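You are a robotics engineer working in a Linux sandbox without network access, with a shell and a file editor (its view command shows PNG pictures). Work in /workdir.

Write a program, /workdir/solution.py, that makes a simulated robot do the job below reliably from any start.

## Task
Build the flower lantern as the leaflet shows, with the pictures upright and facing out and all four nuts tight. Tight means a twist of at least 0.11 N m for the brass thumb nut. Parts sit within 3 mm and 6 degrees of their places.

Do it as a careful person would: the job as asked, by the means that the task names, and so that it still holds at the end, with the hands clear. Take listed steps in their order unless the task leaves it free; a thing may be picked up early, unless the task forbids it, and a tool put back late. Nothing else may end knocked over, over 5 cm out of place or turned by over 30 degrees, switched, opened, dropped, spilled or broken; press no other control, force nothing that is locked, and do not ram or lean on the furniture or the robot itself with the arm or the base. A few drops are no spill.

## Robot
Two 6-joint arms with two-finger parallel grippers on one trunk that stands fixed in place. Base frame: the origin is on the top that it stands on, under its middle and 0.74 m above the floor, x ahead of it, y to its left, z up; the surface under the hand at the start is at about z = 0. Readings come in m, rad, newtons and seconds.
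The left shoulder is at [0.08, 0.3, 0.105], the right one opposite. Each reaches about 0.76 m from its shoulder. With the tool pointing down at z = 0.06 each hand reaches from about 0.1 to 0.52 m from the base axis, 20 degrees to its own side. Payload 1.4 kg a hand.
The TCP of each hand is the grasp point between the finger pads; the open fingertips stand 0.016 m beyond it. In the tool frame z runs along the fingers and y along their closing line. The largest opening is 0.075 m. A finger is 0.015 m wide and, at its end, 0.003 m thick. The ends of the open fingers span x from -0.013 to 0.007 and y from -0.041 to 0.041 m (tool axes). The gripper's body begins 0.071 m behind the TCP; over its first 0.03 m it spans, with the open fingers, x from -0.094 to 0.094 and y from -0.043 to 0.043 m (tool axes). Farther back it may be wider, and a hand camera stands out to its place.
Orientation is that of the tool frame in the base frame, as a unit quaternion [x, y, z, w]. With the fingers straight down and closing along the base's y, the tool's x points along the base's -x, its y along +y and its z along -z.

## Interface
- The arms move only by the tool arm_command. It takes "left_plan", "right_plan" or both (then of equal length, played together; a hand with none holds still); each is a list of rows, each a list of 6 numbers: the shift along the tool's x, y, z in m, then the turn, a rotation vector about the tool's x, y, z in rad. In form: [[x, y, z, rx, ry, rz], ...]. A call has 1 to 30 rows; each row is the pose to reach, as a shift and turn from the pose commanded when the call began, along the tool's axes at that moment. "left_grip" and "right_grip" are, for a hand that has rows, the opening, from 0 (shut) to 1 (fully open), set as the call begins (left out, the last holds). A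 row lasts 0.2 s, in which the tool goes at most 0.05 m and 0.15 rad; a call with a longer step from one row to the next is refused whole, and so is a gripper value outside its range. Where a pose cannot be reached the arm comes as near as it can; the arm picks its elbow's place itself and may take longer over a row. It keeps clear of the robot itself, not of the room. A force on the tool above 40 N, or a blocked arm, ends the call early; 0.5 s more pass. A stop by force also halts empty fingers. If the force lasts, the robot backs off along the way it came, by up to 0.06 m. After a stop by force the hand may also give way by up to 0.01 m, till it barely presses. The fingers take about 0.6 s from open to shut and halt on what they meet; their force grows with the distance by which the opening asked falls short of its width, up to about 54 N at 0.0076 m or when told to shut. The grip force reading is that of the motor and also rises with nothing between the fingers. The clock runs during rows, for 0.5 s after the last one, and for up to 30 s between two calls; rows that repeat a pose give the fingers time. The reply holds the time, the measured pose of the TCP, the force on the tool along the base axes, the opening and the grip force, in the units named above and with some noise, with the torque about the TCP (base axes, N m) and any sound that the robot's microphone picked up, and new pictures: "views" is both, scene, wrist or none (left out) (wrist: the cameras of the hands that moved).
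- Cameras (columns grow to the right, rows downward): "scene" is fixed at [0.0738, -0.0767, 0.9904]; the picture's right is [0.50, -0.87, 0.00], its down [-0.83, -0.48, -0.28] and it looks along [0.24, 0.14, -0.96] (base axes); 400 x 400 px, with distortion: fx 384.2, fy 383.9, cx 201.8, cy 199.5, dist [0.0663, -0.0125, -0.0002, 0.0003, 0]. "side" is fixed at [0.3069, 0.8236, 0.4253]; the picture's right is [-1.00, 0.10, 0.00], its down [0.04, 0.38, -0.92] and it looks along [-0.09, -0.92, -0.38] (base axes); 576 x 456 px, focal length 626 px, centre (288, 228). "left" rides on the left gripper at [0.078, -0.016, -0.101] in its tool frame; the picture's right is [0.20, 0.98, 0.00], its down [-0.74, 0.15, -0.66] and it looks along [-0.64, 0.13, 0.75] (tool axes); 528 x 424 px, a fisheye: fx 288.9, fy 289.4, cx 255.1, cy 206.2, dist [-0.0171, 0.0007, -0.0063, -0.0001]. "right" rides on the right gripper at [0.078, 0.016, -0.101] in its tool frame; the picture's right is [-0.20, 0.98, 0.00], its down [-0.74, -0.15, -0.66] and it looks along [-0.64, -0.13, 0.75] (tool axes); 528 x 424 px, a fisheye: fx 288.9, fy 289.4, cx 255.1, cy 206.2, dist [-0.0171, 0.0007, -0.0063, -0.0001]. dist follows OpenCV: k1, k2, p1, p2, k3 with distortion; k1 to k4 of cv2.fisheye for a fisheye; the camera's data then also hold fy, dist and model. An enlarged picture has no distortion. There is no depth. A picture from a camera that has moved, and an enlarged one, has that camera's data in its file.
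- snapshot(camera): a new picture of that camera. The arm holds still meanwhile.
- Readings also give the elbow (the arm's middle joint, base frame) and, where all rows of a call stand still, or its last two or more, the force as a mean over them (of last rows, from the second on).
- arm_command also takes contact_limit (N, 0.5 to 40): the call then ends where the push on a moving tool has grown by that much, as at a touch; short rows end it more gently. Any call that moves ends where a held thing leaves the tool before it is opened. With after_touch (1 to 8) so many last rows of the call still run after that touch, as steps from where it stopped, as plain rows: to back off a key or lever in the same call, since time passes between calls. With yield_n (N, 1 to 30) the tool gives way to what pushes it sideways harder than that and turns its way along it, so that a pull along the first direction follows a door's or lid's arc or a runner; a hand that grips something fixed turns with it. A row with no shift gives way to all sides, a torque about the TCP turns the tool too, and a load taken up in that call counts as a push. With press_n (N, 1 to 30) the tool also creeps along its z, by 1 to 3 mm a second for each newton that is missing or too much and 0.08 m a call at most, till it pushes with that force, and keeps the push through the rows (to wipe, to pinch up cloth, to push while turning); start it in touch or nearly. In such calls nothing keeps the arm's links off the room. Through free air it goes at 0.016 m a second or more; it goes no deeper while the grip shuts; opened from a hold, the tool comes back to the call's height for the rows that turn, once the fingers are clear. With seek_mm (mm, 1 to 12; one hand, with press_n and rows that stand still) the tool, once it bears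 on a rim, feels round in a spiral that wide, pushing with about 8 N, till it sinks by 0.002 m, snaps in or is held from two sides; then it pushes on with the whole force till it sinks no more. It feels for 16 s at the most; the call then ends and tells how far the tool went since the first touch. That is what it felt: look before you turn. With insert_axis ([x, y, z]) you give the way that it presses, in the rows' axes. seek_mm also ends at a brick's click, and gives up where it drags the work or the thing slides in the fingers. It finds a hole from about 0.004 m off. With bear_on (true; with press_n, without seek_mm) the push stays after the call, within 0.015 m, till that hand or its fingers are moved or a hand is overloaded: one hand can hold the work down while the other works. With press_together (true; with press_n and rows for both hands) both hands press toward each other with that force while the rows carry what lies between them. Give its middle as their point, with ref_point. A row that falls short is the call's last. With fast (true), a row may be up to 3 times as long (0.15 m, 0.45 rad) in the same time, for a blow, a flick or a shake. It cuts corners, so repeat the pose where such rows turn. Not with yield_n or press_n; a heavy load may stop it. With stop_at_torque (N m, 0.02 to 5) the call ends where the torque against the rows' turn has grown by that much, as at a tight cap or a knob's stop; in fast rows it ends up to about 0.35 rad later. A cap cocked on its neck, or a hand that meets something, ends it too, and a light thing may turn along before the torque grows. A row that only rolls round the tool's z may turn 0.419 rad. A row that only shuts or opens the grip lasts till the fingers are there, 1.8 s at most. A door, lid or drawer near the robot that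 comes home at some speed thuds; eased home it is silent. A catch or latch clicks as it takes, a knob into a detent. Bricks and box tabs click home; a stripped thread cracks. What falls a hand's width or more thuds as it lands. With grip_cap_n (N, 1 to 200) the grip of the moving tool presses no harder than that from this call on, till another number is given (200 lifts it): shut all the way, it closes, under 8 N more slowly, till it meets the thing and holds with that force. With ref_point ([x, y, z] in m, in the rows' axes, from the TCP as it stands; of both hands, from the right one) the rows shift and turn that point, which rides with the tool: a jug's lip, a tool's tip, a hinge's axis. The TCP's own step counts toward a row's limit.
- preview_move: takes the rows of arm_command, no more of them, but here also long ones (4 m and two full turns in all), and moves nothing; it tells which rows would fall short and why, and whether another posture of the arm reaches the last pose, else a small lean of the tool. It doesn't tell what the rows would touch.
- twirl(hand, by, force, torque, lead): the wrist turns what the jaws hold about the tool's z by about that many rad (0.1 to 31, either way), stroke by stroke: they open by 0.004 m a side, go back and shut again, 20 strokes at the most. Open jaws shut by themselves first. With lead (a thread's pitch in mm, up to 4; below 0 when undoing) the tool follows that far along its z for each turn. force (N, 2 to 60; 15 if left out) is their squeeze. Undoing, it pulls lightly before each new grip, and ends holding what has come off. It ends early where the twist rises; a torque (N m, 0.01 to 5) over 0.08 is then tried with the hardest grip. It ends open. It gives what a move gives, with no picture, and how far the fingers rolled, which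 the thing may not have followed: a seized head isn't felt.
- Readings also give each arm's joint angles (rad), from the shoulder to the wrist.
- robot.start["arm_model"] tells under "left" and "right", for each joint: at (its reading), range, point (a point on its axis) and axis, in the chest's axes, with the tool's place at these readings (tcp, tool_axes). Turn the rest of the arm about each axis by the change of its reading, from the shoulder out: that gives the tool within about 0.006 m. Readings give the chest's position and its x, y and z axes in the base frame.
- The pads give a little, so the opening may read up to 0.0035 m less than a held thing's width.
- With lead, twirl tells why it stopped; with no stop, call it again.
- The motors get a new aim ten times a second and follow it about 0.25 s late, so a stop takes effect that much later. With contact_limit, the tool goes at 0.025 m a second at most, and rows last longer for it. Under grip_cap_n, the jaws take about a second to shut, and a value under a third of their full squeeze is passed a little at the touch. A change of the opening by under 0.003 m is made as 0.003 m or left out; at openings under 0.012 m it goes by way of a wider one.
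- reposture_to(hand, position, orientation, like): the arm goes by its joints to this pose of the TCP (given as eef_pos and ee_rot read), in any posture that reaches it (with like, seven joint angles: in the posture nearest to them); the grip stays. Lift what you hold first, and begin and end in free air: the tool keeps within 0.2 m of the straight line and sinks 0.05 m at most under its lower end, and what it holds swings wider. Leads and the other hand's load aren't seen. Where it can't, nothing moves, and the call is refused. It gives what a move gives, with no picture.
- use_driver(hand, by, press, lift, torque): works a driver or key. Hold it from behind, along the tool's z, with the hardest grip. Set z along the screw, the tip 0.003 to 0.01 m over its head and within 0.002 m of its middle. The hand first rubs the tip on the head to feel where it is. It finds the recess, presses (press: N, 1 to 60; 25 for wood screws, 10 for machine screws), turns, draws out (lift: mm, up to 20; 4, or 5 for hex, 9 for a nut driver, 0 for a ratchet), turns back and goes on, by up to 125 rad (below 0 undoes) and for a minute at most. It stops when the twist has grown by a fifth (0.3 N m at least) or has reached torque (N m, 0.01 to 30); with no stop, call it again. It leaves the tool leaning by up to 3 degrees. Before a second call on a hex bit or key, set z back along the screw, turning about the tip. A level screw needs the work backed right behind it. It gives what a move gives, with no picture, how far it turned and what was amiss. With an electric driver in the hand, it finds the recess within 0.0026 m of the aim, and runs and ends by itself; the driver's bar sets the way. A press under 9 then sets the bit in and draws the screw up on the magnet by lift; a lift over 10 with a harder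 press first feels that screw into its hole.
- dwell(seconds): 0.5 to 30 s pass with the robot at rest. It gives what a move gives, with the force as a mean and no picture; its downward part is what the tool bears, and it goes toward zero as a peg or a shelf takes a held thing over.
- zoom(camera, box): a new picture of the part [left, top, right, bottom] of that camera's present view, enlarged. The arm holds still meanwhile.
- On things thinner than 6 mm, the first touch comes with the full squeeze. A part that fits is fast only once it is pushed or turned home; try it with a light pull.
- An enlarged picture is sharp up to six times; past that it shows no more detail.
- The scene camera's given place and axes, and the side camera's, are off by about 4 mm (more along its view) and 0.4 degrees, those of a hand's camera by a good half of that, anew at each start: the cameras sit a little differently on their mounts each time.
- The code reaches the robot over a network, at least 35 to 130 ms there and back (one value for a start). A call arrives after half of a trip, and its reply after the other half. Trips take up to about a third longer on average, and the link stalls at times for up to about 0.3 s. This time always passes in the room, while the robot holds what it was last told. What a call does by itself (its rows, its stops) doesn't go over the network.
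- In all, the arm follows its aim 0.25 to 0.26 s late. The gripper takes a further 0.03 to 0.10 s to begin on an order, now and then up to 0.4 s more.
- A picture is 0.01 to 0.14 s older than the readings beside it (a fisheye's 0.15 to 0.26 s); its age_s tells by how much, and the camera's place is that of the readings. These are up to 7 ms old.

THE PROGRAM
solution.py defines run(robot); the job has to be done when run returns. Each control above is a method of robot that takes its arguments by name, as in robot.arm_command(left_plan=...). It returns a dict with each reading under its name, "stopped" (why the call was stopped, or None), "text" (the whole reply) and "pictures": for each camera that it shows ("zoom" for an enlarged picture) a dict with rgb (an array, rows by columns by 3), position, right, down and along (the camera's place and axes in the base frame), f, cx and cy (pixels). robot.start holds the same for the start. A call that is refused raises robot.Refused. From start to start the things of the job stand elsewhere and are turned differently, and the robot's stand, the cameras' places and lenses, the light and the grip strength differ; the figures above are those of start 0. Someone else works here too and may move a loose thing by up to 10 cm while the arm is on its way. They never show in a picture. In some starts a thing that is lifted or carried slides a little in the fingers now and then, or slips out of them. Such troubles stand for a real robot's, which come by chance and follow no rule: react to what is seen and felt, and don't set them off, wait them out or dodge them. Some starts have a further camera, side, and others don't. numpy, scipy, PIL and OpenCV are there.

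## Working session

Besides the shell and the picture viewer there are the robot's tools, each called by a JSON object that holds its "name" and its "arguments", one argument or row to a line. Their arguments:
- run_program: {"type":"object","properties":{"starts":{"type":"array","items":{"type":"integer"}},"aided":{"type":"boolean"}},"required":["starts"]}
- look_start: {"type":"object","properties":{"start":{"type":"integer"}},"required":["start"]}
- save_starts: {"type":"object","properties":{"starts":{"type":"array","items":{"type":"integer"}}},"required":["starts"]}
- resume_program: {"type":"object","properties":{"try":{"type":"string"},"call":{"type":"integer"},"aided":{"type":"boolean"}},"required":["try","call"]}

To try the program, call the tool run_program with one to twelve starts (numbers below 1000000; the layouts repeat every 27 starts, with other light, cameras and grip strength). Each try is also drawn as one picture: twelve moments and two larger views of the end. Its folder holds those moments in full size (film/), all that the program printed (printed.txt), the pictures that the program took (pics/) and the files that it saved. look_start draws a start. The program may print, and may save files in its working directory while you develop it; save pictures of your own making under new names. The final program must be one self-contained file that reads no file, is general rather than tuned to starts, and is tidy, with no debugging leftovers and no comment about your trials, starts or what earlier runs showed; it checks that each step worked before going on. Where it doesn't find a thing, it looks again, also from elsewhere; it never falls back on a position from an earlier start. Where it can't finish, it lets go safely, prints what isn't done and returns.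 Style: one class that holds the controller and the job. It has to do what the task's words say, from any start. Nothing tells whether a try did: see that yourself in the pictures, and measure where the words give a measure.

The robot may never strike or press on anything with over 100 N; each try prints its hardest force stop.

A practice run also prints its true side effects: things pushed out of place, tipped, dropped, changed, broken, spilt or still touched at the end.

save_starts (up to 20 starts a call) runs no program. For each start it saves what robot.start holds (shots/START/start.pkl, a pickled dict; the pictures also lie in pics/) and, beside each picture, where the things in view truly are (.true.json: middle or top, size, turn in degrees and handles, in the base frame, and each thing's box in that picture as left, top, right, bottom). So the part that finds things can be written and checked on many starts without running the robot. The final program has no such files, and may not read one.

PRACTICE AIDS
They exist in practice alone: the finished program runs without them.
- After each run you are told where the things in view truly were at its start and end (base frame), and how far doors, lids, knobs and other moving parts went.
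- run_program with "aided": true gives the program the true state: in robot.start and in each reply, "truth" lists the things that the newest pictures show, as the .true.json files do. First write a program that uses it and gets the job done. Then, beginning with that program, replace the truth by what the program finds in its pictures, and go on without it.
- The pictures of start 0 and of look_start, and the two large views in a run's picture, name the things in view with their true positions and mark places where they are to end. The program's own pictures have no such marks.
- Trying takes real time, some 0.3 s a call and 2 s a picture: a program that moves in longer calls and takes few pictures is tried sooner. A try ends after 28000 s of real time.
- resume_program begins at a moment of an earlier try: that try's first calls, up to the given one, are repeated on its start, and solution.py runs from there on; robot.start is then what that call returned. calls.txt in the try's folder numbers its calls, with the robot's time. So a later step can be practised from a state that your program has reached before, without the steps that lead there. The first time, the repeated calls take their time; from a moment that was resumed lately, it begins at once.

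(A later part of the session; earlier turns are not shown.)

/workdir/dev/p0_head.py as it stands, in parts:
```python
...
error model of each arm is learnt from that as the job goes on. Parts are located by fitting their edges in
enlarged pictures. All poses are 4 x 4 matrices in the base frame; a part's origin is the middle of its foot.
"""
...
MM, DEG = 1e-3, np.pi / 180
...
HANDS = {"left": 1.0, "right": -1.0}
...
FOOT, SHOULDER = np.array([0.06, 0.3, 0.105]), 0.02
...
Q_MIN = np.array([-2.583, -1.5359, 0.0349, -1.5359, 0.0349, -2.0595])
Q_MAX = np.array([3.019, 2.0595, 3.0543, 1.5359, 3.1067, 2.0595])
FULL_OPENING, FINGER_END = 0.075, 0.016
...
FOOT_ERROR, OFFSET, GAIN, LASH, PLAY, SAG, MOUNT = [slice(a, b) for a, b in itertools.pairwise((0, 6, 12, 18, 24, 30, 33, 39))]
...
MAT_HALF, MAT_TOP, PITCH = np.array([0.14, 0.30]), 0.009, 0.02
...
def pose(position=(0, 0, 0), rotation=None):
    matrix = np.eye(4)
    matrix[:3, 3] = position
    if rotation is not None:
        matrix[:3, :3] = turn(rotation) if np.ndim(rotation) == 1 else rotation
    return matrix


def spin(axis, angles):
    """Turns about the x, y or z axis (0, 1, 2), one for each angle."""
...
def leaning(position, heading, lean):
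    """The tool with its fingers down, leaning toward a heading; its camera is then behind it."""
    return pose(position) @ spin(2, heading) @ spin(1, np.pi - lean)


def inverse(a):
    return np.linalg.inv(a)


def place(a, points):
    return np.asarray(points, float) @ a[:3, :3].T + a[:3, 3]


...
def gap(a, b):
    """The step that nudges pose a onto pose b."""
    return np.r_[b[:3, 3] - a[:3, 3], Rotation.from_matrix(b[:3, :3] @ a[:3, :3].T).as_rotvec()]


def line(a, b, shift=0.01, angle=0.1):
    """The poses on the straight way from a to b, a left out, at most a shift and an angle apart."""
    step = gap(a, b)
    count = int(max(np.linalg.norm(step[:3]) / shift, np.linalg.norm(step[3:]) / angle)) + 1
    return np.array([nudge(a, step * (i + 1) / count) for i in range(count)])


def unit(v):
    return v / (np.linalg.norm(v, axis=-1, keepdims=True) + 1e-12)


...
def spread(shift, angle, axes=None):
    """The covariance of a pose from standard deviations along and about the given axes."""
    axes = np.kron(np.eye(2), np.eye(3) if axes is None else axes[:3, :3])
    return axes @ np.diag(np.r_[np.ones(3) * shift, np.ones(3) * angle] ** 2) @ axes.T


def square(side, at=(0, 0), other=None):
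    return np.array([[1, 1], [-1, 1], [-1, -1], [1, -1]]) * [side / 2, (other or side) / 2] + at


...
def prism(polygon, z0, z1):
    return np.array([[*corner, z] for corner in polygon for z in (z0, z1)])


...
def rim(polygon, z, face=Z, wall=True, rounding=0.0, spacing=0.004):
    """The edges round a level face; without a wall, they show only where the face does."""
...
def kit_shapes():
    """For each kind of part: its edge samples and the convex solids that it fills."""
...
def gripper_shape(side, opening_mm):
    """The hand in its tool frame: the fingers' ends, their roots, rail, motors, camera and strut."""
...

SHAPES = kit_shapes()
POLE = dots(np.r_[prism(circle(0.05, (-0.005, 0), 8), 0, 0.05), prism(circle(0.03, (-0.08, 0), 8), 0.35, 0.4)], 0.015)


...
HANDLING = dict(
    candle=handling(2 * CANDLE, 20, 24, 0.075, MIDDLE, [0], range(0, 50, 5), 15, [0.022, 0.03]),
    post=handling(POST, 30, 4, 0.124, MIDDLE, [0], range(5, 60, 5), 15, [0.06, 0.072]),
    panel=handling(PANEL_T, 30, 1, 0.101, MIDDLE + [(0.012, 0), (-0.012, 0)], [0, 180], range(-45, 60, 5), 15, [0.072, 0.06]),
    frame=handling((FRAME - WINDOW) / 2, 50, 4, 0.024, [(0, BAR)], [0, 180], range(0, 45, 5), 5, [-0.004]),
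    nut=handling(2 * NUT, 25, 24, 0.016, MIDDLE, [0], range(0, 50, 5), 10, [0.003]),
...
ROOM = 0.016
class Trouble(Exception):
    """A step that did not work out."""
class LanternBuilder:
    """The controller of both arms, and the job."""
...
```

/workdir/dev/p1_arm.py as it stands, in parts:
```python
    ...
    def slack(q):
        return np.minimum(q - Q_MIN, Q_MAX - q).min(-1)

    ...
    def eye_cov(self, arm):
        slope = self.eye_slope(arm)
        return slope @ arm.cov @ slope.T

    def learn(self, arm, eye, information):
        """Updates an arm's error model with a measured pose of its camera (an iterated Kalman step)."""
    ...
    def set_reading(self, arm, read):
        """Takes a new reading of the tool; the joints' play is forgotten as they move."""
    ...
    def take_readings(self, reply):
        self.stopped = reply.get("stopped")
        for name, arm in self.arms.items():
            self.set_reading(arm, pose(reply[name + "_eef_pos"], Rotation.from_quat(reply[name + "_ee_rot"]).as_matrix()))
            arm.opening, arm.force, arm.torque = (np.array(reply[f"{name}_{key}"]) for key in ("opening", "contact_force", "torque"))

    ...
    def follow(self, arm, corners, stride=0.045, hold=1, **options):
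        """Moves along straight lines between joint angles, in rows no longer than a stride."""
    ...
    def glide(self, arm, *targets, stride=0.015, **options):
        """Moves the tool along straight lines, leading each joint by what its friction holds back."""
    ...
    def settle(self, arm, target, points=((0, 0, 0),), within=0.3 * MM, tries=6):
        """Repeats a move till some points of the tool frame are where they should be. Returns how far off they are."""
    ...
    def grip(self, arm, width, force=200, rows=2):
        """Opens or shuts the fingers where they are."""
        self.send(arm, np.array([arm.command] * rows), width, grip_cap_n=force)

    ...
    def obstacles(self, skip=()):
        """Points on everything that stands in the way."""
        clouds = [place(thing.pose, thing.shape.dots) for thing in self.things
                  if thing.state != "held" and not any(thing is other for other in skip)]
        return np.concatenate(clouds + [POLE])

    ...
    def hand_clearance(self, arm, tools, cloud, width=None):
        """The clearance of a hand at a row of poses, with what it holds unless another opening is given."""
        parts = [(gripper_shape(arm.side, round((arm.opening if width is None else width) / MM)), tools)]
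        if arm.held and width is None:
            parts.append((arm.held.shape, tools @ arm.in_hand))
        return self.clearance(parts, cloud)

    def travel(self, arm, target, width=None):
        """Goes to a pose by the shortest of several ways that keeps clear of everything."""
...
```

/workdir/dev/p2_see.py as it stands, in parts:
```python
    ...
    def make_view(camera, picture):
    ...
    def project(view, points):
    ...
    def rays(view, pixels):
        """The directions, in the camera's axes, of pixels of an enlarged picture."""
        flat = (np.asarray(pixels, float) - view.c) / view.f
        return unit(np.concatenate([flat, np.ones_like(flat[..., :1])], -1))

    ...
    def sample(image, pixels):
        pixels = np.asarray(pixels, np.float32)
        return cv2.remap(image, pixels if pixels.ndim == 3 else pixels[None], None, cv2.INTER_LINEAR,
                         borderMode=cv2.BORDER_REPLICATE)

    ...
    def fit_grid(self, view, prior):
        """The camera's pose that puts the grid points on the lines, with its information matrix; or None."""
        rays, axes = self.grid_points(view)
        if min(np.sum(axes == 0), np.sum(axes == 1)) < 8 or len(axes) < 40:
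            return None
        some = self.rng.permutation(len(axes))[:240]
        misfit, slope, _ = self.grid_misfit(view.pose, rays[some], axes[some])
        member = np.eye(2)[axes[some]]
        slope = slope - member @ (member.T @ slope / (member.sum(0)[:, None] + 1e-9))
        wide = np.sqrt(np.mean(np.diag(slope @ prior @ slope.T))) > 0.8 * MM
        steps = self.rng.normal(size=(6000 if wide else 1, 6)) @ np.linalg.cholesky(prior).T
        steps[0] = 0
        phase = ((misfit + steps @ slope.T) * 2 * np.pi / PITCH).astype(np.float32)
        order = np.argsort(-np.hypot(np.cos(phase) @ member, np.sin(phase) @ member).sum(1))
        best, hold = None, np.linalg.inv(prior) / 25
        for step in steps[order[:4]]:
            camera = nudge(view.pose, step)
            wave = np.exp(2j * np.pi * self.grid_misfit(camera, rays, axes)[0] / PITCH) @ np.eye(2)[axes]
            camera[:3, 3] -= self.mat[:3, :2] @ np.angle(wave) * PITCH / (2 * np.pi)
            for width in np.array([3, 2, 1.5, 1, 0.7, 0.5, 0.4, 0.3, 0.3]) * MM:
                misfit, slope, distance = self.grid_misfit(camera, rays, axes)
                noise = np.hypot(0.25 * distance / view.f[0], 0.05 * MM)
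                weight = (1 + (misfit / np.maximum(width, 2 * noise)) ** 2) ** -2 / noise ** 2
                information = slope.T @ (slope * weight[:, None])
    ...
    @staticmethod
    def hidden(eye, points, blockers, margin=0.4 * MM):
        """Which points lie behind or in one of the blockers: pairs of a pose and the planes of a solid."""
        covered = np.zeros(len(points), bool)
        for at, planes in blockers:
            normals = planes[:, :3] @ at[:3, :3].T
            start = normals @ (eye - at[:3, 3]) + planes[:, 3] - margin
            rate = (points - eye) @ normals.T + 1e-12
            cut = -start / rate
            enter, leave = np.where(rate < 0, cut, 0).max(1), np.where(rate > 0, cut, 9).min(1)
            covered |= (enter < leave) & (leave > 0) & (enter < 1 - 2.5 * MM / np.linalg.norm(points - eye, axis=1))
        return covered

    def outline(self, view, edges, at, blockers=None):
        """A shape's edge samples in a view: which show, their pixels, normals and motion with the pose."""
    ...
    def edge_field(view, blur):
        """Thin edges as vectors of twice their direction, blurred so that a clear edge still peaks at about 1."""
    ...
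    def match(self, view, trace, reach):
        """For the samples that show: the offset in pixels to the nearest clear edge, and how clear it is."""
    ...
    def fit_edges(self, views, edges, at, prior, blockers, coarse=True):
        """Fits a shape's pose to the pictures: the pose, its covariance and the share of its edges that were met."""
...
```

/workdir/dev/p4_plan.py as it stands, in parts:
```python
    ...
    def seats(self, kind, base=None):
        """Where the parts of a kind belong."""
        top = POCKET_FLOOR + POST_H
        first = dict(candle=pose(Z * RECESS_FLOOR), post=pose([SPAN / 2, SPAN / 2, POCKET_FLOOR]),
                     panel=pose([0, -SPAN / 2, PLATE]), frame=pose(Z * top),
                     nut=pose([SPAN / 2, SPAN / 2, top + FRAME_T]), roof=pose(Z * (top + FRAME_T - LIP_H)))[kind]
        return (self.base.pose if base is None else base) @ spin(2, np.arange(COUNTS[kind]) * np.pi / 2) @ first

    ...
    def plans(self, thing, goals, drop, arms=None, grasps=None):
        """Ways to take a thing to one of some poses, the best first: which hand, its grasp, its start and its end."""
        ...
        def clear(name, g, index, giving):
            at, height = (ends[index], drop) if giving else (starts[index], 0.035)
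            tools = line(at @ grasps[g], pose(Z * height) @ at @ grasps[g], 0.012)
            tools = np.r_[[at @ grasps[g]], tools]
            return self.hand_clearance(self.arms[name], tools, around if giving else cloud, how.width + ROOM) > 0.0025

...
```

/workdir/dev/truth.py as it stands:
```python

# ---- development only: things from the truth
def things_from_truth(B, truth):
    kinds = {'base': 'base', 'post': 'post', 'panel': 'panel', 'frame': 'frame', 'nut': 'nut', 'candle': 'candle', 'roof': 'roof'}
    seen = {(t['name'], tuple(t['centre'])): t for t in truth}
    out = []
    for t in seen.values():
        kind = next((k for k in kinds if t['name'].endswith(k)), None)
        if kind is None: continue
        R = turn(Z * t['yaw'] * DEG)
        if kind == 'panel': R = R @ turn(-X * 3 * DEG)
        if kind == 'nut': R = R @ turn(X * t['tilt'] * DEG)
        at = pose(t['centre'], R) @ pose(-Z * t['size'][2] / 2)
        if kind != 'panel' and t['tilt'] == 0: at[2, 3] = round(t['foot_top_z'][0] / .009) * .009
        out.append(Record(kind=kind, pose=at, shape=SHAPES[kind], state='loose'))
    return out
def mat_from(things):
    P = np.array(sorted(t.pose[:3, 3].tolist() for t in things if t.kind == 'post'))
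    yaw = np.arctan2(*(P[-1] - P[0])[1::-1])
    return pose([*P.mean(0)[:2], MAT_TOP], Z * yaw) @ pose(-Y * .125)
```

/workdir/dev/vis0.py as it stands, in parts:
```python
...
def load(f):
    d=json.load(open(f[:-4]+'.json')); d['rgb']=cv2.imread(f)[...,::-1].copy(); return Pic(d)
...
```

```bash
cd /workdir/dev; python3 - <<'E'
s=open('p2_see.py').read()
a=s.index("        some = self.rng.permutation(len(axes))[:240]"); b=s.index("        best, hold = None")
s=s[:a]+'''        some = self.rng.permutation(len(axes))[:240]
        count = int(np.clip(2e7 * np.trace(prior[3:, 3:]) - 200, 1, 12000))
        steps = self.rng.normal(size=(count, 6)) @ np.linalg.cholesky(prior).T
        steps[0] = 0
        turned = Rotation.from_rotvec(steps[:, 3:]).as_matrix().transpose(0, 2, 1)
        directions = (rays[some] @ view.pose[:3, :3].T @ turned @ self.mat[:3, :3]).astype(np.float32)
        phase = (directions[:, np.arange(len(some)), axes[some]] / np.maximum(-directions[..., 2], 0.05)
                 * (view.pose[2, 3] + steps[:, 2:3] - MAT_TOP).astype(np.float32) * np.float32(2 * np.pi / PITCH))
        member = np.eye(2)[axes[some]]
        order = np.argsort(-np.hypot(np.cos(phase) @ member, np.sin(phase) @ member).sum(1))
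'''+s[b:]
s=s.replace('''        for at, planes in blockers:
''','''        for at, planes, margin in blockers:
''').replace("def hidden(eye, points, blockers, margin=0.4 * MM):","def hidden(eye, points, blockers):").replace("pairs of a pose and the planes of a solid","each a pose, the planes of a solid and a margin")
open('p2_see.py','w').write(s)
s=open('p0_head.py').read()
s=s.replace("SHAPES = kit_shapes()\n","SHAPES = kit_shapes()\nMAT_EDGES = np.array(rim(square(2 * MAT_HALF[0], other=2 * MAT_HALF[1]), 0, spacing=0.008))\n")
open('p0_head.py','w').write(s)
E
cat > p3_look.py <<'E'
    # ------------------------------------------------------------------ looking

    def zoom(self, lens, points):
        """An enlarged picture that shows some points, as far as the camera sees them; or None."""
        pixels = self.project(lens, points)
        low, high = np.clip(pixels.min(0) - 4, 0, lens.size), np.clip(pixels.max(0) + 4, 0, lens.size)
        if (high - low).min() < 6:
            return None
        side = np.clip((high - low).max(), lens.size.max() / 6, 330)
        corner = np.clip((low + high - side) / 2, 0.5, lens.size - side - 0.5)
        reply = self.robot.zoom(camera=lens.camera, box=[*corner.tolist(), *(corner + side).tolist()])
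        return self.make_view(lens.camera, reply["pictures"]["zoom"])

    def look(self, arm, *subjects):
        """Pictures from a hand's camera: a wide one that places it on the grid, and one of each set of points."""
        lens = arm.lens
        lens.pose = self.eye(arm)
        spots = place(self.mat, MAT_SPOTS)
        pixels = self.project(lens, spots)
        spots = spots[((pixels > [60, 0]) & (pixels < lens.size - [60, 100])).all(1)]
        spots = spots[~self.hidden(lens.pose[:3, 3], spots, self.blockers(arm))]
        spots = spots[np.argsort(np.linalg.norm(spots - lens.pose[:3, 3], axis=1))[:120]]
        wide = self.zoom(lens, spots) if len(spots) > 5 else None
        views = [view for view in [wide] + [self.zoom(lens, points) for points in subjects] if view]
        if not views:
            return []
        self.set_reading(arm, views[0].read @ inverse(arm.mount))
        if wide:
            wide.pose, prior = self.eye(arm), self.eye_cov(arm) + spread(0.1 * MM, 0.03 * DEG)
            fit = self.fit_grid(wide, prior)
            if fit and not arm.anchored:
                fit = self.anchor(arm, wide, fit)
            if fit:
                miss = gap(wide.pose, fit.pose)
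                if miss @ inverse(prior + inverse(fit.information + np.eye(6))) @ miss > 25:
                    arm.cov[PLAY, PLAY] += np.eye(6) * (0.3 * DEG) ** 2
                self.learn(arm, fit.pose, fit.information)
        for view in views:
            view.pose = self.eye(arm)
        return views

    def anchor(self, arm, view, fit):
        """Settles which lines of the grid a camera sees, by the edges of the mat and of the things on it."""
        shapes = [(MAT_EDGES, self.mat)] + [(thing.shape.edges, thing.pose) for thing in self.things]
        guess, scores = view.pose, []
        for cells in itertools.product(range(-2, 3), repeat=2):
            view.pose, met = pose(self.mat[:3, :2] @ cells * PITCH) @ fit.pose, 0
            for edges, at in shapes:
                trace = self.outline(view, edges, at)
                if trace.shows.any():
                    nx, ny = trace.normals[trace.shows].T
                    field = self.sample(self.edge_field(view, 2.0), trace.pixels[trace.shows])[0]
                    met += np.sum(np.maximum((field * np.c_[nx * nx - ny * ny, 2 * nx * ny]).sum(1), 0) - 0.1)
            scores.append((met, view.pose))
        (second, _), (best, fit.pose) = sorted(scores, key=lambda score: score[0])[-2:]
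        view.pose, arm.anchored = guess, best > 1.15 * second + 10
        return fit if arm.anchored else None

    def blockers(self, arm, skip=()):
        """The solids that may hide something from a camera: the things, and a hand's own fingers."""
        tool = self.tool(arm) if arm else None
        solids = [(tool @ arm.in_hand if arm and thing is arm.held else thing.pose, planes, 0.5 * MM)
                  for thing in self.things if not any(thing is other for other in skip) for planes in thing.shape.solids]
        if arm:
            solids += [(tool, planes, 1.5 * MM) for planes in gripper_shape(arm.side, round(arm.opening / MM)).solids[:5]]
        return solids

    def fit(self, thing, views, at, prior, edges=None, coarse=True):
        """Fits a thing's edges in the pictures, starting from a pose."""
        blockers = [self.blockers(self.arms.get(view.camera), [thing]) for view in views]
        return self.fit_edges(views, thing.shape.edges if edges is None else edges, at, prior, blockers, coarse)

    def vantages(self, arm, points):
        """Poses, in no order, from which a hand's camera looks at one of some points."""
        count, radial = 400, points - FOOT * [1, arm.side, 1]
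        pick = self.rng.integers(len(points), size=count)
        tools = leaning([0, 0, 0], np.arctan2(radial[pick, 1], radial[pick, 0]) + self.rng.uniform(-1.1, 1.1, count),
                        self.rng.uniform(0.0, 0.6, count)) @ spin(0, self.rng.uniform(-0.25, 0.25, count))
        tools[:, :3, 3] = points[pick] - np.einsum("nij,nj->ni", tools[:, :3, :3], arm.mount[:3, 3] + np.outer(
            self.rng.uniform(0.17, 0.36, count), unit(np.array([-0.33, 0, 0.94]))))
        cloud = self.obstacles()
        return [tool for tool in tools[self.slack(self.aim(arm, tools)) > 0.07]
                if self.hand_clearance(arm, tool[None], cloud, FULL_OPENING) > 0.025]

    def calibrate(self, arm):
        """Learns an arm's errors from views of the mat out of postures that differ widely."""
        spots = place(self.mat, MAT_SPOTS[(abs(MAT_SPOTS[:, :2]) < MAT_HALF - 0.05).all(1)])
        spots = spots[np.argsort(np.linalg.norm(spots - FOOT * [1, arm.side, 1], axis=1))[:130]]
        tools = np.array([tool for tool in self.vantages(arm, spots) if tool[2, 3] > 0.19])
        angles, done = self.aim(arm, tools), []
        for attempt in range(12):
            if done:
                index = np.argmax(np.linalg.norm((angles[:, None] - done) * [2, 1, 1, 2, 2, 1], axis=2).min(1))
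            else:
                index = np.argsort(np.linalg.norm(angles - np.median(angles, 0), axis=1))[attempt]
            self.travel(arm, tools[index], FULL_OPENING)
            self.look(arm)
            if arm.anchored:
                done.append(angles[index])
            if len(done) == 7:
                return
        raise Trouble(f"the {arm.name} camera cannot be placed on the mat's grid")

    def rise(self):
        """Lifts both hands straight out of whatever they start among."""
        for arm in self.arms.values():
            at = self.tool(arm)
            lifted = pose(Z * max(0.0, min(0.03, 0.145 - at[2, 3]))) @ at
            high = leaning([*at[:2, 3], 0.23], np.arctan2(-at[1, 0], -at[0, 0]), 27 * DEG)
            self.follow(arm, np.clip(self.aim(arm, np.r_[line(at, lifted, 0.03), line(lifted, high, 0.03)]), Q_MIN, Q_MAX),
                        hold=0, width=FULL_OPENING)

    def park_angles(self, arm):
        return np.array([-1.2, -0.5, 1.6, 1.4, np.pi / 2, 0.0])

E
python3 - <<'E'
s=open('/workdir/dev/p0_head.py').read()
s=s.replace("MAT_EDGES = ","MAT_SPOTS = np.array([[x, y, 0] for x in np.arange(-0.13, 0.135, 0.02) for y in np.arange(-0.29, 0.295, 0.02)])\nMAT_EDGES = ")
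open('/workdir/dev/p0_head.py','w').write(s)
E
cat > dbg.py <<'E'

# ---- development only: logging
import time as _time, pickle as _pickle, os as _os, traceback as _tb
np.set_printoptions(precision=2, suppress=True, linewidth=200, sign=' ')
class Spy:
    def __init__(s, r): s.r = r; s.start = r.start; s.Refused = r.Refused; s.n = 0; s.last = r.start; s.t0 = _time.time(); s.time = 0
    def __getattr__(s, name):
        def f(**k):
            s.n += 1; rep = getattr(s.r, name)(**k)
            if name != 'zoom':
                s.last = rep; s.time = rep.get('time_s', 0)
                if rep.get('stopped'): log('STOPPED', name, rep['stopped'])
                for l in rep['text'].split('\n'):
                    if not l.startswith(('left', 'right', 'chest', 'time_s')) and l.strip(): log('   TEXT', l[:260])
            return rep
        return f
SPY = None
def log(*a): print(f'[{SPY.n} {SPY.time:.0f}s {_time.time() - SPY.t0:.0f}r]', *a, flush=True)
def mmdeg(g): return f'{g[:3] * 1e3}mm {g[3:] / DEG}deg'
def draw(B, view, items):
    im = np.clip(view.rgb * 1.2, 0, 255).astype(np.uint8)[..., ::-1].copy()
    for edges, at, bl in items:
        l = B.outline(view, edges, at, bl)
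        if not l.shows.any(): continue
        o, c = B.match(view, l, 2.)
        for p, n, ok in zip(l.pixels[l.shows], l.normals[l.shows], (c > .4) & (abs(o) < 1.3)):
            t = n[::-1] * [1, -1] * 1.5
            cv2.line(im, tuple(((p - t) * 16).astype(int)), tuple(((p + t) * 16).astype(int)), (255, 255, 0) if ok else (0, 0, 255), 1, cv2.LINE_AA, 4)
    return im[::-1, ::-1].copy() if view.camera in HANDS else im
def wrap_method(name, after):
    if not hasattr(LanternBuilder, name): return
    old = getattr(LanternBuilder, name)
    def new(self, *a, **k):
        r = old(self, *a, **k); after(self, r, *a, **k); return r
    setattr(LanternBuilder, name, new)
VERBOSE = 1; SAVE = True
def _fit(B, r, thing, views, at, prior, edges=None, coarse=True, **k):
    if VERBOSE > 1: log('   fit', thing.kind, thing.state, mmdeg(gap(at, r.pose)), 'share', round(r.share, 2), r.count, 'sd', np.sqrt(np.diag(r.cov))[:3] * 1e3)
    if SAVE:
        for v in views:
            if hasattr(v, 'n'):
                v.items[id(thing)] = (thing.shape.edges if edges is None else edges, r.pose, B.blockers(B.arms.get(v.camera), [thing])); PENDING[v.n] = (B, v)
PENDING = {}
def flush():
    _os.makedirs('dbg', exist_ok=True)
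    for n, (B, v) in PENDING.items(): cv2.imwrite(f'dbg/{n:04d}.jpg', draw(B, v, v.items.values()))
    PENDING.clear()
def _zoom(B, v, *a, **k):
    flush()
    if v: v.n = SPY.n; v.items = {}
wrap_method('fit', _fit); wrap_method('zoom', _zoom)
def _grid(B, r, view, prior):
    if VERBOSE > 1: log('   grid', view.camera, *((mmdeg(gap(view.pose, r.pose)), round(r.share, 2), 'sd', np.sqrt(np.diag(inverse(r.information + np.eye(6))))[:3] * 1e3) if r else ('none',)))
wrap_method('fit_grid', _grid)
wrap_method('anchor', lambda B, r, arm, *a: log('anchor', arm.name, arm.anchored))
def _cal(B, r, arm):
    sd = np.sqrt(np.diag(arm.cov)); log('calibrated', arm.name, 'foot', mmdeg(arm.error[FOOT_ERROR]), 'off', arm.error[OFFSET] / DEG, 'mount', mmdeg(arm.error[MOUNT]), 'sd', sd[MOUNT][:3] * 1e3, 'lash', arm.error[LASH] / DEG)
wrap_method('calibrate', _cal)
def _settle(B, r, arm, *a, **k):
    if VERBOSE > 1: log('   settled', round(r * 1e3, 2), 'bias', arm.bias * 1e3, 'F', arm.force)
wrap_method('settle', _settle)
def begin(robot):
    global SPY
    SPY = Spy(robot); return LanternBuilder(SPY)
def by_truth(B):
    r = B.robot.snapshot(camera='scene'); t = B.robot.start['truth'] + r['truth']
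    B.things = things_from_truth(B, list({(x['name'], round(x['centre'][0], 2), round(x['centre'][1], 2)): x for x in t}.values())); B.mat = mat_from(B.things); B.base = next(t for t in B.things if t.kind == 'base')
    log(len(B.things), 'things')
def save_state(B):
    flush(); _pickle.dump({k: v for k, v in vars(B).items() if k != 'robot'}, open(f'state{SPY.n}.pkl', 'wb')); log('STATE saved')
def load_state(robot, path):
    B = begin(robot); vars(B).update(_pickle.load(open(path, 'rb')))
    for t in B.things: t.shape = SHAPES.get(t.kind, t.shape)
    B.take_readings(robot.start); return B
def third_view(B, cam, points):
    p = B.robot.start['pictures'].get(cam) or B.robot.snapshot(camera=cam)['pictures'][cam]
    return B.zoom(B.make_view(cam, p), points)
E
cat > mk.sh <<'E'
#!/bin/bash
cd /workdir/dev; cat p[0-9]_*.py truth.py dbg.py $@ > ../solution.py
python3 -m py_compile ../solution.py
E
cat > x1.py <<'E'
def run(robot):
    global VERBOSE
    VERBOSE = 2
    B = begin(robot); B.rise()
    for a in B.arms.values(): B.follow(a, [B.park_angles(a)])
    by_truth(B)
    post = min((t for t in B.things if t.kind == 'post'), key=lambda t: t.pose[0, 3])
    arm = next(B.plans(post, B.seats('post'), HANDLING['post'].drop)).arm
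    B.calibrate(arm); save_state(B)
    plan = next(B.plans(post, B.seats('post'), HANDLING['post'].drop)); post.pose = plan.start
    how = HANDLING['post']; corners = post.shape.corners
    B.travel(arm, pose(Z * .055) @ post.pose @ plan.grasp, how.width + ROOM)
    flat = spread([.003, .003, .0002], np.array([.15, .15, 3]) * DEG)
    for h in (.02, 0):
        post.pose = B.fit(post, B.look(arm, place(post.pose, corners)), post.pose, flat).pose
        B.glide(arm, pose(Z * h) @ post.pose @ plan.grasp); B.settle(arm, pose(Z * h) @ post.pose @ plan.grasp)
    post.pose = B.fit(post, B.look(arm, place(post.pose, corners)), post.pose, flat).pose
    B.grip(arm, 0, how.force, rows=6); log('opening', arm.opening, B.robot.last[arm.name + '_finger_force'])
    arm.held, arm.in_hand, post.state = post, inverse(B.tool(arm)) @ post.pose, 'held'
    def held(views):
        T = B.tool(arm); r = B.fit(post, views, T @ arm.in_hand, spread([.001, .001, .001], np.array([1, 2, 1]) * DEG, T))
        arm.in_hand = inverse(T) @ r.pose; log('IN HAND', mmdeg(gap(inverse(plan.grasp), arm.in_hand)), round(r.share, 2)); return r
    held(B.look(arm, place(post.pose, corners)))
    B.glide(arm, pose(Z * .03) @ B.tool(arm)); held(B.look(arm, place(B.tool(arm) @ arm.in_hand, corners)))
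    def goal(h): return pose(Z * h) @ B.seats('post')[plan.seat] @ plan.turn
    B.travel(arm, goal(.13) @ inverse(arm.in_hand)); save_state(B)
    def see():
        tip = goal(.119)[:3, 3]
        views = B.look(arm, np.r_[place(B.tool(arm) @ arm.in_hand, corners), [tip - Z * .02]], tip + prism(square(.03), -.02, .02))
        r = held(views); B.base.pose = B.fit(B.base, views, B.base.pose, flat).pose
        log('REL', mmdeg(gap(goal(0), r.pose)), 'F', arm.force, 'cmd-read', (arm.command - arm.read)[:3, 3] * 1e3); third_view(B, 'side', tip + prism(square(.03), -.02, .02))
    for h in (.124, .121, .121):
        see(); B.settle(arm, goal(h) @ inverse(arm.in_hand), [arm.in_hand[:3, 3]])
    for h in (.114, .10, .05, .009, -.001):
        see(); B.glide(arm, goal(h) @ inverse(arm.in_hand))
    see(); B.grip(arm, how.width + ROOM, rows=3); arm.held = None; post.state = 'placed'; post.pose = goal(0)
    B.glide(arm, pose(Z * .06) @ B.tool(arm)); B.fit(post, B.look(arm, place(post.pose, corners)), post.pose, flat); save_state(B)
E
./mk.sh x1.py
```

```text
(no output)
```

{"name": "run_program", "arguments": {
  "starts": [3,8],
  "aided": true
}}

```text
start 3: the program ran to its end; ended at 93 s after 110 calls; force stops 0; side effects: none; picture: runs/008_start3/film.png
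truly, at the start (base frame, m): lantern base middle [0.315, 0.1, 0.077], turned -90.0 degrees; battery candle middle [0.344, -0.179, 0.04], turned -77.0 degrees; grooved corner post middle [0.219, 0.225, 0.06], turned -90.0 degrees; grooved corner post middle [0.283, 0.225, 0.06], turned -90.0 degrees; grooved corner post middle [0.347, 0.225, 0.06], turned -90.0 degrees; grooved corner post middle [0.411, 0.225, 0.06], turned -90.0 degrees; flower panel middle [0.222, 0.325, 0.056], turned -90.0 degrees; flower panel middle [0.286, 0.325, 0.056], turned -90.0 degrees; flower panel middle [0.35, 0.325, 0.056], turned -90.0 degrees; flower panel middle [0.414, 0.325, 0.056], turned -90.0 degrees; lantern top frame middle [0.375, -0.06, 0.022], turned -90.0 degrees; lantern roof middle [0.099, -0.082, 0.021], turned -75.0 degrees; brass thumb nut middle [0.422, 0.052, 0.016], turned -63.0 degrees; brass thumb nut middle [0.24, -0.116, 0.016], turned 104.0 degrees; brass thumb nut middle [0.229, 0.04, 0.016], turned 89.0 degrees; brass thumb nut middle [0.224, -0.065, 0.016], turned -143.0 degrees
truly, at the end (base frame, m): lantern base middle [0.315, 0.1, 0.077], turned -90.0 degrees; battery candle middle [0.344, -0.179, 0.04], turned -77.0 degrees; grooved corner post middle [0.36, 0.144, 0.076], turned -90.0 degrees; grooved corner post middle [0.283, 0.225, 0.06], turned -90.0 degrees; grooved corner post middle [0.347, 0.225, 0.06], turned -90.0 degrees; grooved corner post middle [0.411, 0.225, 0.06], turned -90.0 degrees; flower panel middle [0.222, 0.325, 0.056], turned -90.0 degrees; flower panel middle [0.286, 0.325, 0.056], turned -90.0 degrees; flower panel middle [0.35, 0.325, 0.056], turned -90.0 degrees; flower panel middle [0.414, 0.325, 0.056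], turned -90.0 degrees; lantern top frame middle [0.375, -0.06, 0.022], turned -90.0 degrees; lantern roof middle [0.099, -0.082, 0.021], turned -75.0 degrees; brass thumb nut middle [0.422, 0.052, 0.016], turned -63.0 degrees; brass thumb nut middle [0.24, -0.116, 0.016], turned 104.0 degrees; brass thumb nut middle [0.229, 0.04, 0.016], turned 89.0 degrees; brass thumb nut middle [0.224, -0.065, 0.016], turned -143.0 degrees
 [-0.05  0.03  0.04]mm [ 0.01  0.01 -0.03]deg share 0.81 134 sd [ 0.12  0.12  0.17]
[85 80s 116r] REL [ -0.12  -0.02 113.76]mm [ 0.01  0.26 -0.22]deg F [ 2.2 -0.3  0.6] cmd-read [-0.61 -0.49  1.71]
[90 82s 123r]    grid left [ 0.43 -0.11  0.39]mm [ 0.06  0.05 -0.04]deg 1.0 sd [ 0.68  0.49  0.47]
[90 82s 123r]    fit post held [ 0.06 -0.01 -0.04]mm [ 0.03 -0.05 -0.02]deg share 0.83 229 sd [ 0.13  0.09  0.19]
[90 82s 123r] IN HAND [ 1.46  0.51 -1.65]mm [-0.05 -0.34  0.19]deg 0.83
[90 82s 123r]    fit base loose [-0.   -0.07  0.01]mm [-0.07  0.02  0.05]deg share 0.8 133 sd [ 0.12  0.12  0.17]
[90 82s 123r] REL [ -0.01  -0.23 100.14]mm [-0.1  -0.1  -0.24]deg F [ 1.5  0.6  1. ] cmd-read [-0.12 -0.77  1.62]
[95 84s 130r]    grid left [-0.06 -0.5   0.36]mm [ 0.11  0.16 -0.03]deg 0.99 sd [ 0.38  0.35  0.34]
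[95 84s 130r]    fit post held [ 0.21  0.28 -0.53]mm [ 0.1   0.57 -0.05]deg share 0.83 207 sd [ 0.15  0.11  0.2 ]
[95 84s 130r] IN HAND [ 1.5   0.79 -1.09]mm [-0.13  0.23  0.28]deg 0.83
[95 84s 130r]    fit base loose [ 0.03  0.26  0.01]mm [-0.02 -0.1  -0.02]deg share 0.78 161 sd [ 0.11  0.08  0.14]
[95 84s 130r] REL [-0.29  0.18 49.73]mm [ 0.06  0.58 -0.29]deg F [ 1.  -0.4  0.8] cmd-read [ 0.1  -1.19  1.22]
[100 86s 138r]    grid left [ 0.34 -0.16  0.14]mm [ 0.07  0.1   0.02]deg 1.0 sd [ 0.3   0.26  0.34]
[100 86s 138r]    fit post held [ 0.09  0.   -0.21]mm [ 0.02  0.19 -0.09]deg share 0.82 193 sd [ 0.15  0.1   0.17]
[100 86s 138r] IN HAND [ 1.5   0.8  -0.86]mm [-0.11  0.42  0.37]deg 0.82
[100 86s 138r]    fit base loose [-0.08 -0.19 -0.04]mm [-0.03  0.13 -0.03]deg share 0.83 191 sd [ 0.09  0.06  0.08]
[100 86s 138r] REL [ 0.45 -0.59  9.73]mm [-0.1  -0.05 -0.26]deg F [ 0.1  0.4 -0.2] cmd-read [-0.28 -0.55  0.49]
[105 88s 147r]    grid left [-0.22 -0.27  0.09]mm [ 0.06  0.04 -0.03]deg 0.99 sd [ 0.28  0.25  0.34]
[105 88s 148r]    fit post held [-0.34 -0.01 -0.05]mm [-0.    0.11 -0.2 ]deg share 0.77 173 sd [ 0.61  0.16  0.19]
[105 88s 148r] IN HAND [ 1.83  0.79 -0.96]mm [-0.02  0.53  0.55]deg 0.77
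[105 88s 148r]    fit base loose [ 0.02 -0.    0.03]mm [-0.    0.03  0.05]deg share 0.87 212 sd [ 0.08  0.06  0.07]
[105 88s 148r] REL [ 0.45 -0.51  0.84]mm [-0.13 -0.01 -0.26]deg F [ 0.5  0.1  0.9] cmd-read [-0.59 -0.43 -2.24]
[110 92s 158r]    grid left [-0.17 -0.21  0.17]mm [ 0.03  0.09 -0.08]deg 1.0 sd [ 0.43  0.39  0.37]
[110 92s 158r]    fit post placed [ 0.1  -0.55  0.05]mm [ 0.09 -0.04  0.11]deg share 0.86 228 sd [ 0.33  0.11  0.18]
[110 92s 158r] STATE saved

start 8: the program ran to its end; ended at 88 s after 108 calls; force stops 0; side effects: none; picture: runs/008_start8/film.png
truly, at the start (base frame, m): lantern base middle [0.367, -0.249, 0.077], turned -93.0 degrees; battery candle middle [0.36, -0.505, 0.04], turned 123.0 degrees; grooved corner post middle [0.271, -0.12, 0.06], turned -91.0 degrees; grooved corner post middle [0.335, -0.121, 0.06], turned -91.0 degrees; grooved corner post middle [0.399, -0.122, 0.06], turned -91.0 degrees; grooved corner post middle [0.463, -0.123, 0.06], turned -91.0 degrees; flower panel middle [0.275, -0.02, 0.056], turned -91.0 degrees; flower panel middle [0.339, -0.021, 0.056], turned -91.0 degrees; flower panel middle [0.403, -0.022, 0.056], turned -91.0 degrees; flower panel middle [0.467, -0.023, 0.056], turned -91.0 degrees; lantern top frame middle [0.453, -0.398, 0.022], turned -95.0 degrees; lantern roof middle [0.257, -0.57, 0.027], turned 24.0 degrees; brass thumb nut middle [0.477, -0.299, 0.016], turned -75.0 degrees; brass thumb nut middle [0.328, -0.435, 0.016], turned -109.0 degrees; brass thumb nut middle [0.285, -0.352, 0.016], turned 59.0 degrees; brass thumb nut middle [0.227, -0.447, 0.016], turned -155.0 degrees
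truly, at the end (base frame, m): lantern base middle [0.367, -0.249, 0.077], turned -93.0 degrees; battery candle middle [0.36, -0.505, 0.04], turned 123.0 degrees; grooved corner post middle [0.32, -0.292, 0.076], turned -93.0 degrees; grooved corner post middle [0.335, -0.121, 0.06], turned -91.0 degrees; grooved corner post middle [0.399, -0.122, 0.06], turned -91.0 degrees; grooved corner post middle [0.463, -0.123, 0.06], turned -91.0 degrees; flower panel middle [0.276, -0.02, 0.056], turned -91.0 degrees; flower panel middle [0.34, -0.021, 0.056], turned -91.0 degrees; flower panel middle [0.404, -0.022, 0.056], turned -91.0 degrees; flower panel middle [0.467, -0.023, 0.056], turned -91.0 degrees; lantern top frame middle [0.453, -0.398, 0.022], turned -95.0 degrees; lantern roof middle [0.257, -0.57, 0.027], turned 24.0 degrees; brass thumb nut middle [0.477, -0.299, 0.016], turned -75.0 degrees; brass thumb nut middle [0.328, -0.435, 0.016], turned -109.0 degrees; brass thumb nut middle [0.285, -0.352, 0.016], turned 59.0 degrees; brass thumb nut middle [0.227, -0.447, 0.016], turned -155.0 degrees
 0.02  0.08  0.02]mm [ 0.01 -0.03  0.08]deg share 0.91 337 sd [ 0.1   0.06  0.13]
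[83 75s 117r] REL [   0.14    0.08  114.08]mm [-0.1   0.08  0.13]deg F [ 2.   1.7  2.3] cmd-read [-0.15  0.04  0.02]
[88 77s 124r]    grid right [ 0.02  0.42  0.01]mm [ 0.23 -0.01 -0.1 ]deg 1.0 sd [ 0.3   0.22  0.2 ]
[88 77s 124r]    fit post held [ 0.03  0.   -0.03]mm [ 0.01  0.02  0.01]deg share 0.84 224 sd [ 0.14  0.09  0.21]
[88 77s 124r] IN HAND [-1.42  0.41  0.72]mm [-0.28 -0.03 -0.03]deg 0.84
[88 77s 124r]    fit base loose [-0.01  0.   -0.04]mm [-0.02  0.07 -0.05]deg share 0.94 331 sd [ 0.09  0.05  0.12]
[88 77s 124r] REL [  0.34   0.35  99.29]mm [ 0.16 -0.06 -0.14]deg F [ 0.4 -0.5  0.3] cmd-read [-0.44  0.22  0.01]
[93 79s 134r]    grid right [-0.26 -0.02  0.  ]mm [ 0.01  0.01 -0.01]deg 1.0 sd [ 0.2   0.15  0.15]
[93 79s 134r]    fit post held [-0.05  0.03  0.12]mm [ 0.03 -0.06 -0.  ]deg share 0.83 211 sd [ 0.19  0.11  0.24]
[93 79s 134r] IN HAND [-1.41  0.44  0.58]mm [-0.31 -0.09 -0.01]deg 0.83
[93 79s 134r]    fit base loose [-0.   -0.    0.03]mm [ 0.08  0.02  0.03]deg share 0.93 309 sd [ 0.1   0.05  0.11]
[93 79s 134r] REL [ 0.31 -0.49 49.71]mm [-0.19 -0.22 -0.05]deg F [ 0.8 -0.2  1.7] cmd-read [-0.56  0.06 -0.04]
[98 82s 143r]    grid right [-0.02  0.46  0.8 ]mm [-0.06 -0.06  0.03]deg 1.0 sd [ 0.13  0.11  0.13]
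[98 82s 143r]    fit post held [-0.06  0.05 -0.13]mm [-0.    0.14  0.29]deg share 0.88 198 sd [ 0.16  0.1   0.22]
[98 82s 143r] IN HAND [-1.31  0.48  0.69]mm [-0.4   0.04 -0.29]deg 0.88
[98 82s 143r]    fit base loose [ 0.05 -0.08  0.01]mm [-0.05 -0.05  0.02]deg share 0.89 299 sd [ 0.09  0.06  0.08]
[98 82s 143r] REL [-0.1   0.88  9.42]mm [ 0.03  0.17  0.35]deg F [ 0.3  0.5  2.1] cmd-read [ 0.07  0.55 -1.71]
[103 84s 152r]    grid right [-0.12 -0.05 -0.4 ]mm [ 0.08 -0.01  0.22]deg 1.0 sd [ 0.12  0.1   0.12]
[103 84s 152r]    fit post held [ 0.11 -0.03  0.12]mm [-0.03 -0.11  0.03]deg share 0.83 167 sd [ 0.62  0.19  0.24]
[103 84s 152r] IN HAND [-1.46  0.46  0.61]mm [-0.4  -0.07 -0.33]deg 0.83
[103 84s 152r]    fit base loose [-0.05  0.12  0.02]mm [-0.07  0.   -0.01]deg share 0.95 314 sd [ 0.08  0.05  0.06]
[103 84s 152r] REL [ 0.26 -0.22  0.15]mm [-0.17 -0.24  0.18]deg F [-0.7 -0.5  1.8] cmd-read [-0.22 -1.51 -2.45]
[108 88s 162r]    grid right [ 0.36 -0.18 -0.15]mm [-0.01  0.01 -0.32]deg 1.0 sd [ 0.21  0.16  0.16]
[108 88s 162r]    fit post placed [ 0.2  -0.33  0.02]mm [-0.02 -0.03 -0.96]deg share 0.81 226 sd [ 0.32  0.12  0.18]
[108 88s 162r] STATE saved
```

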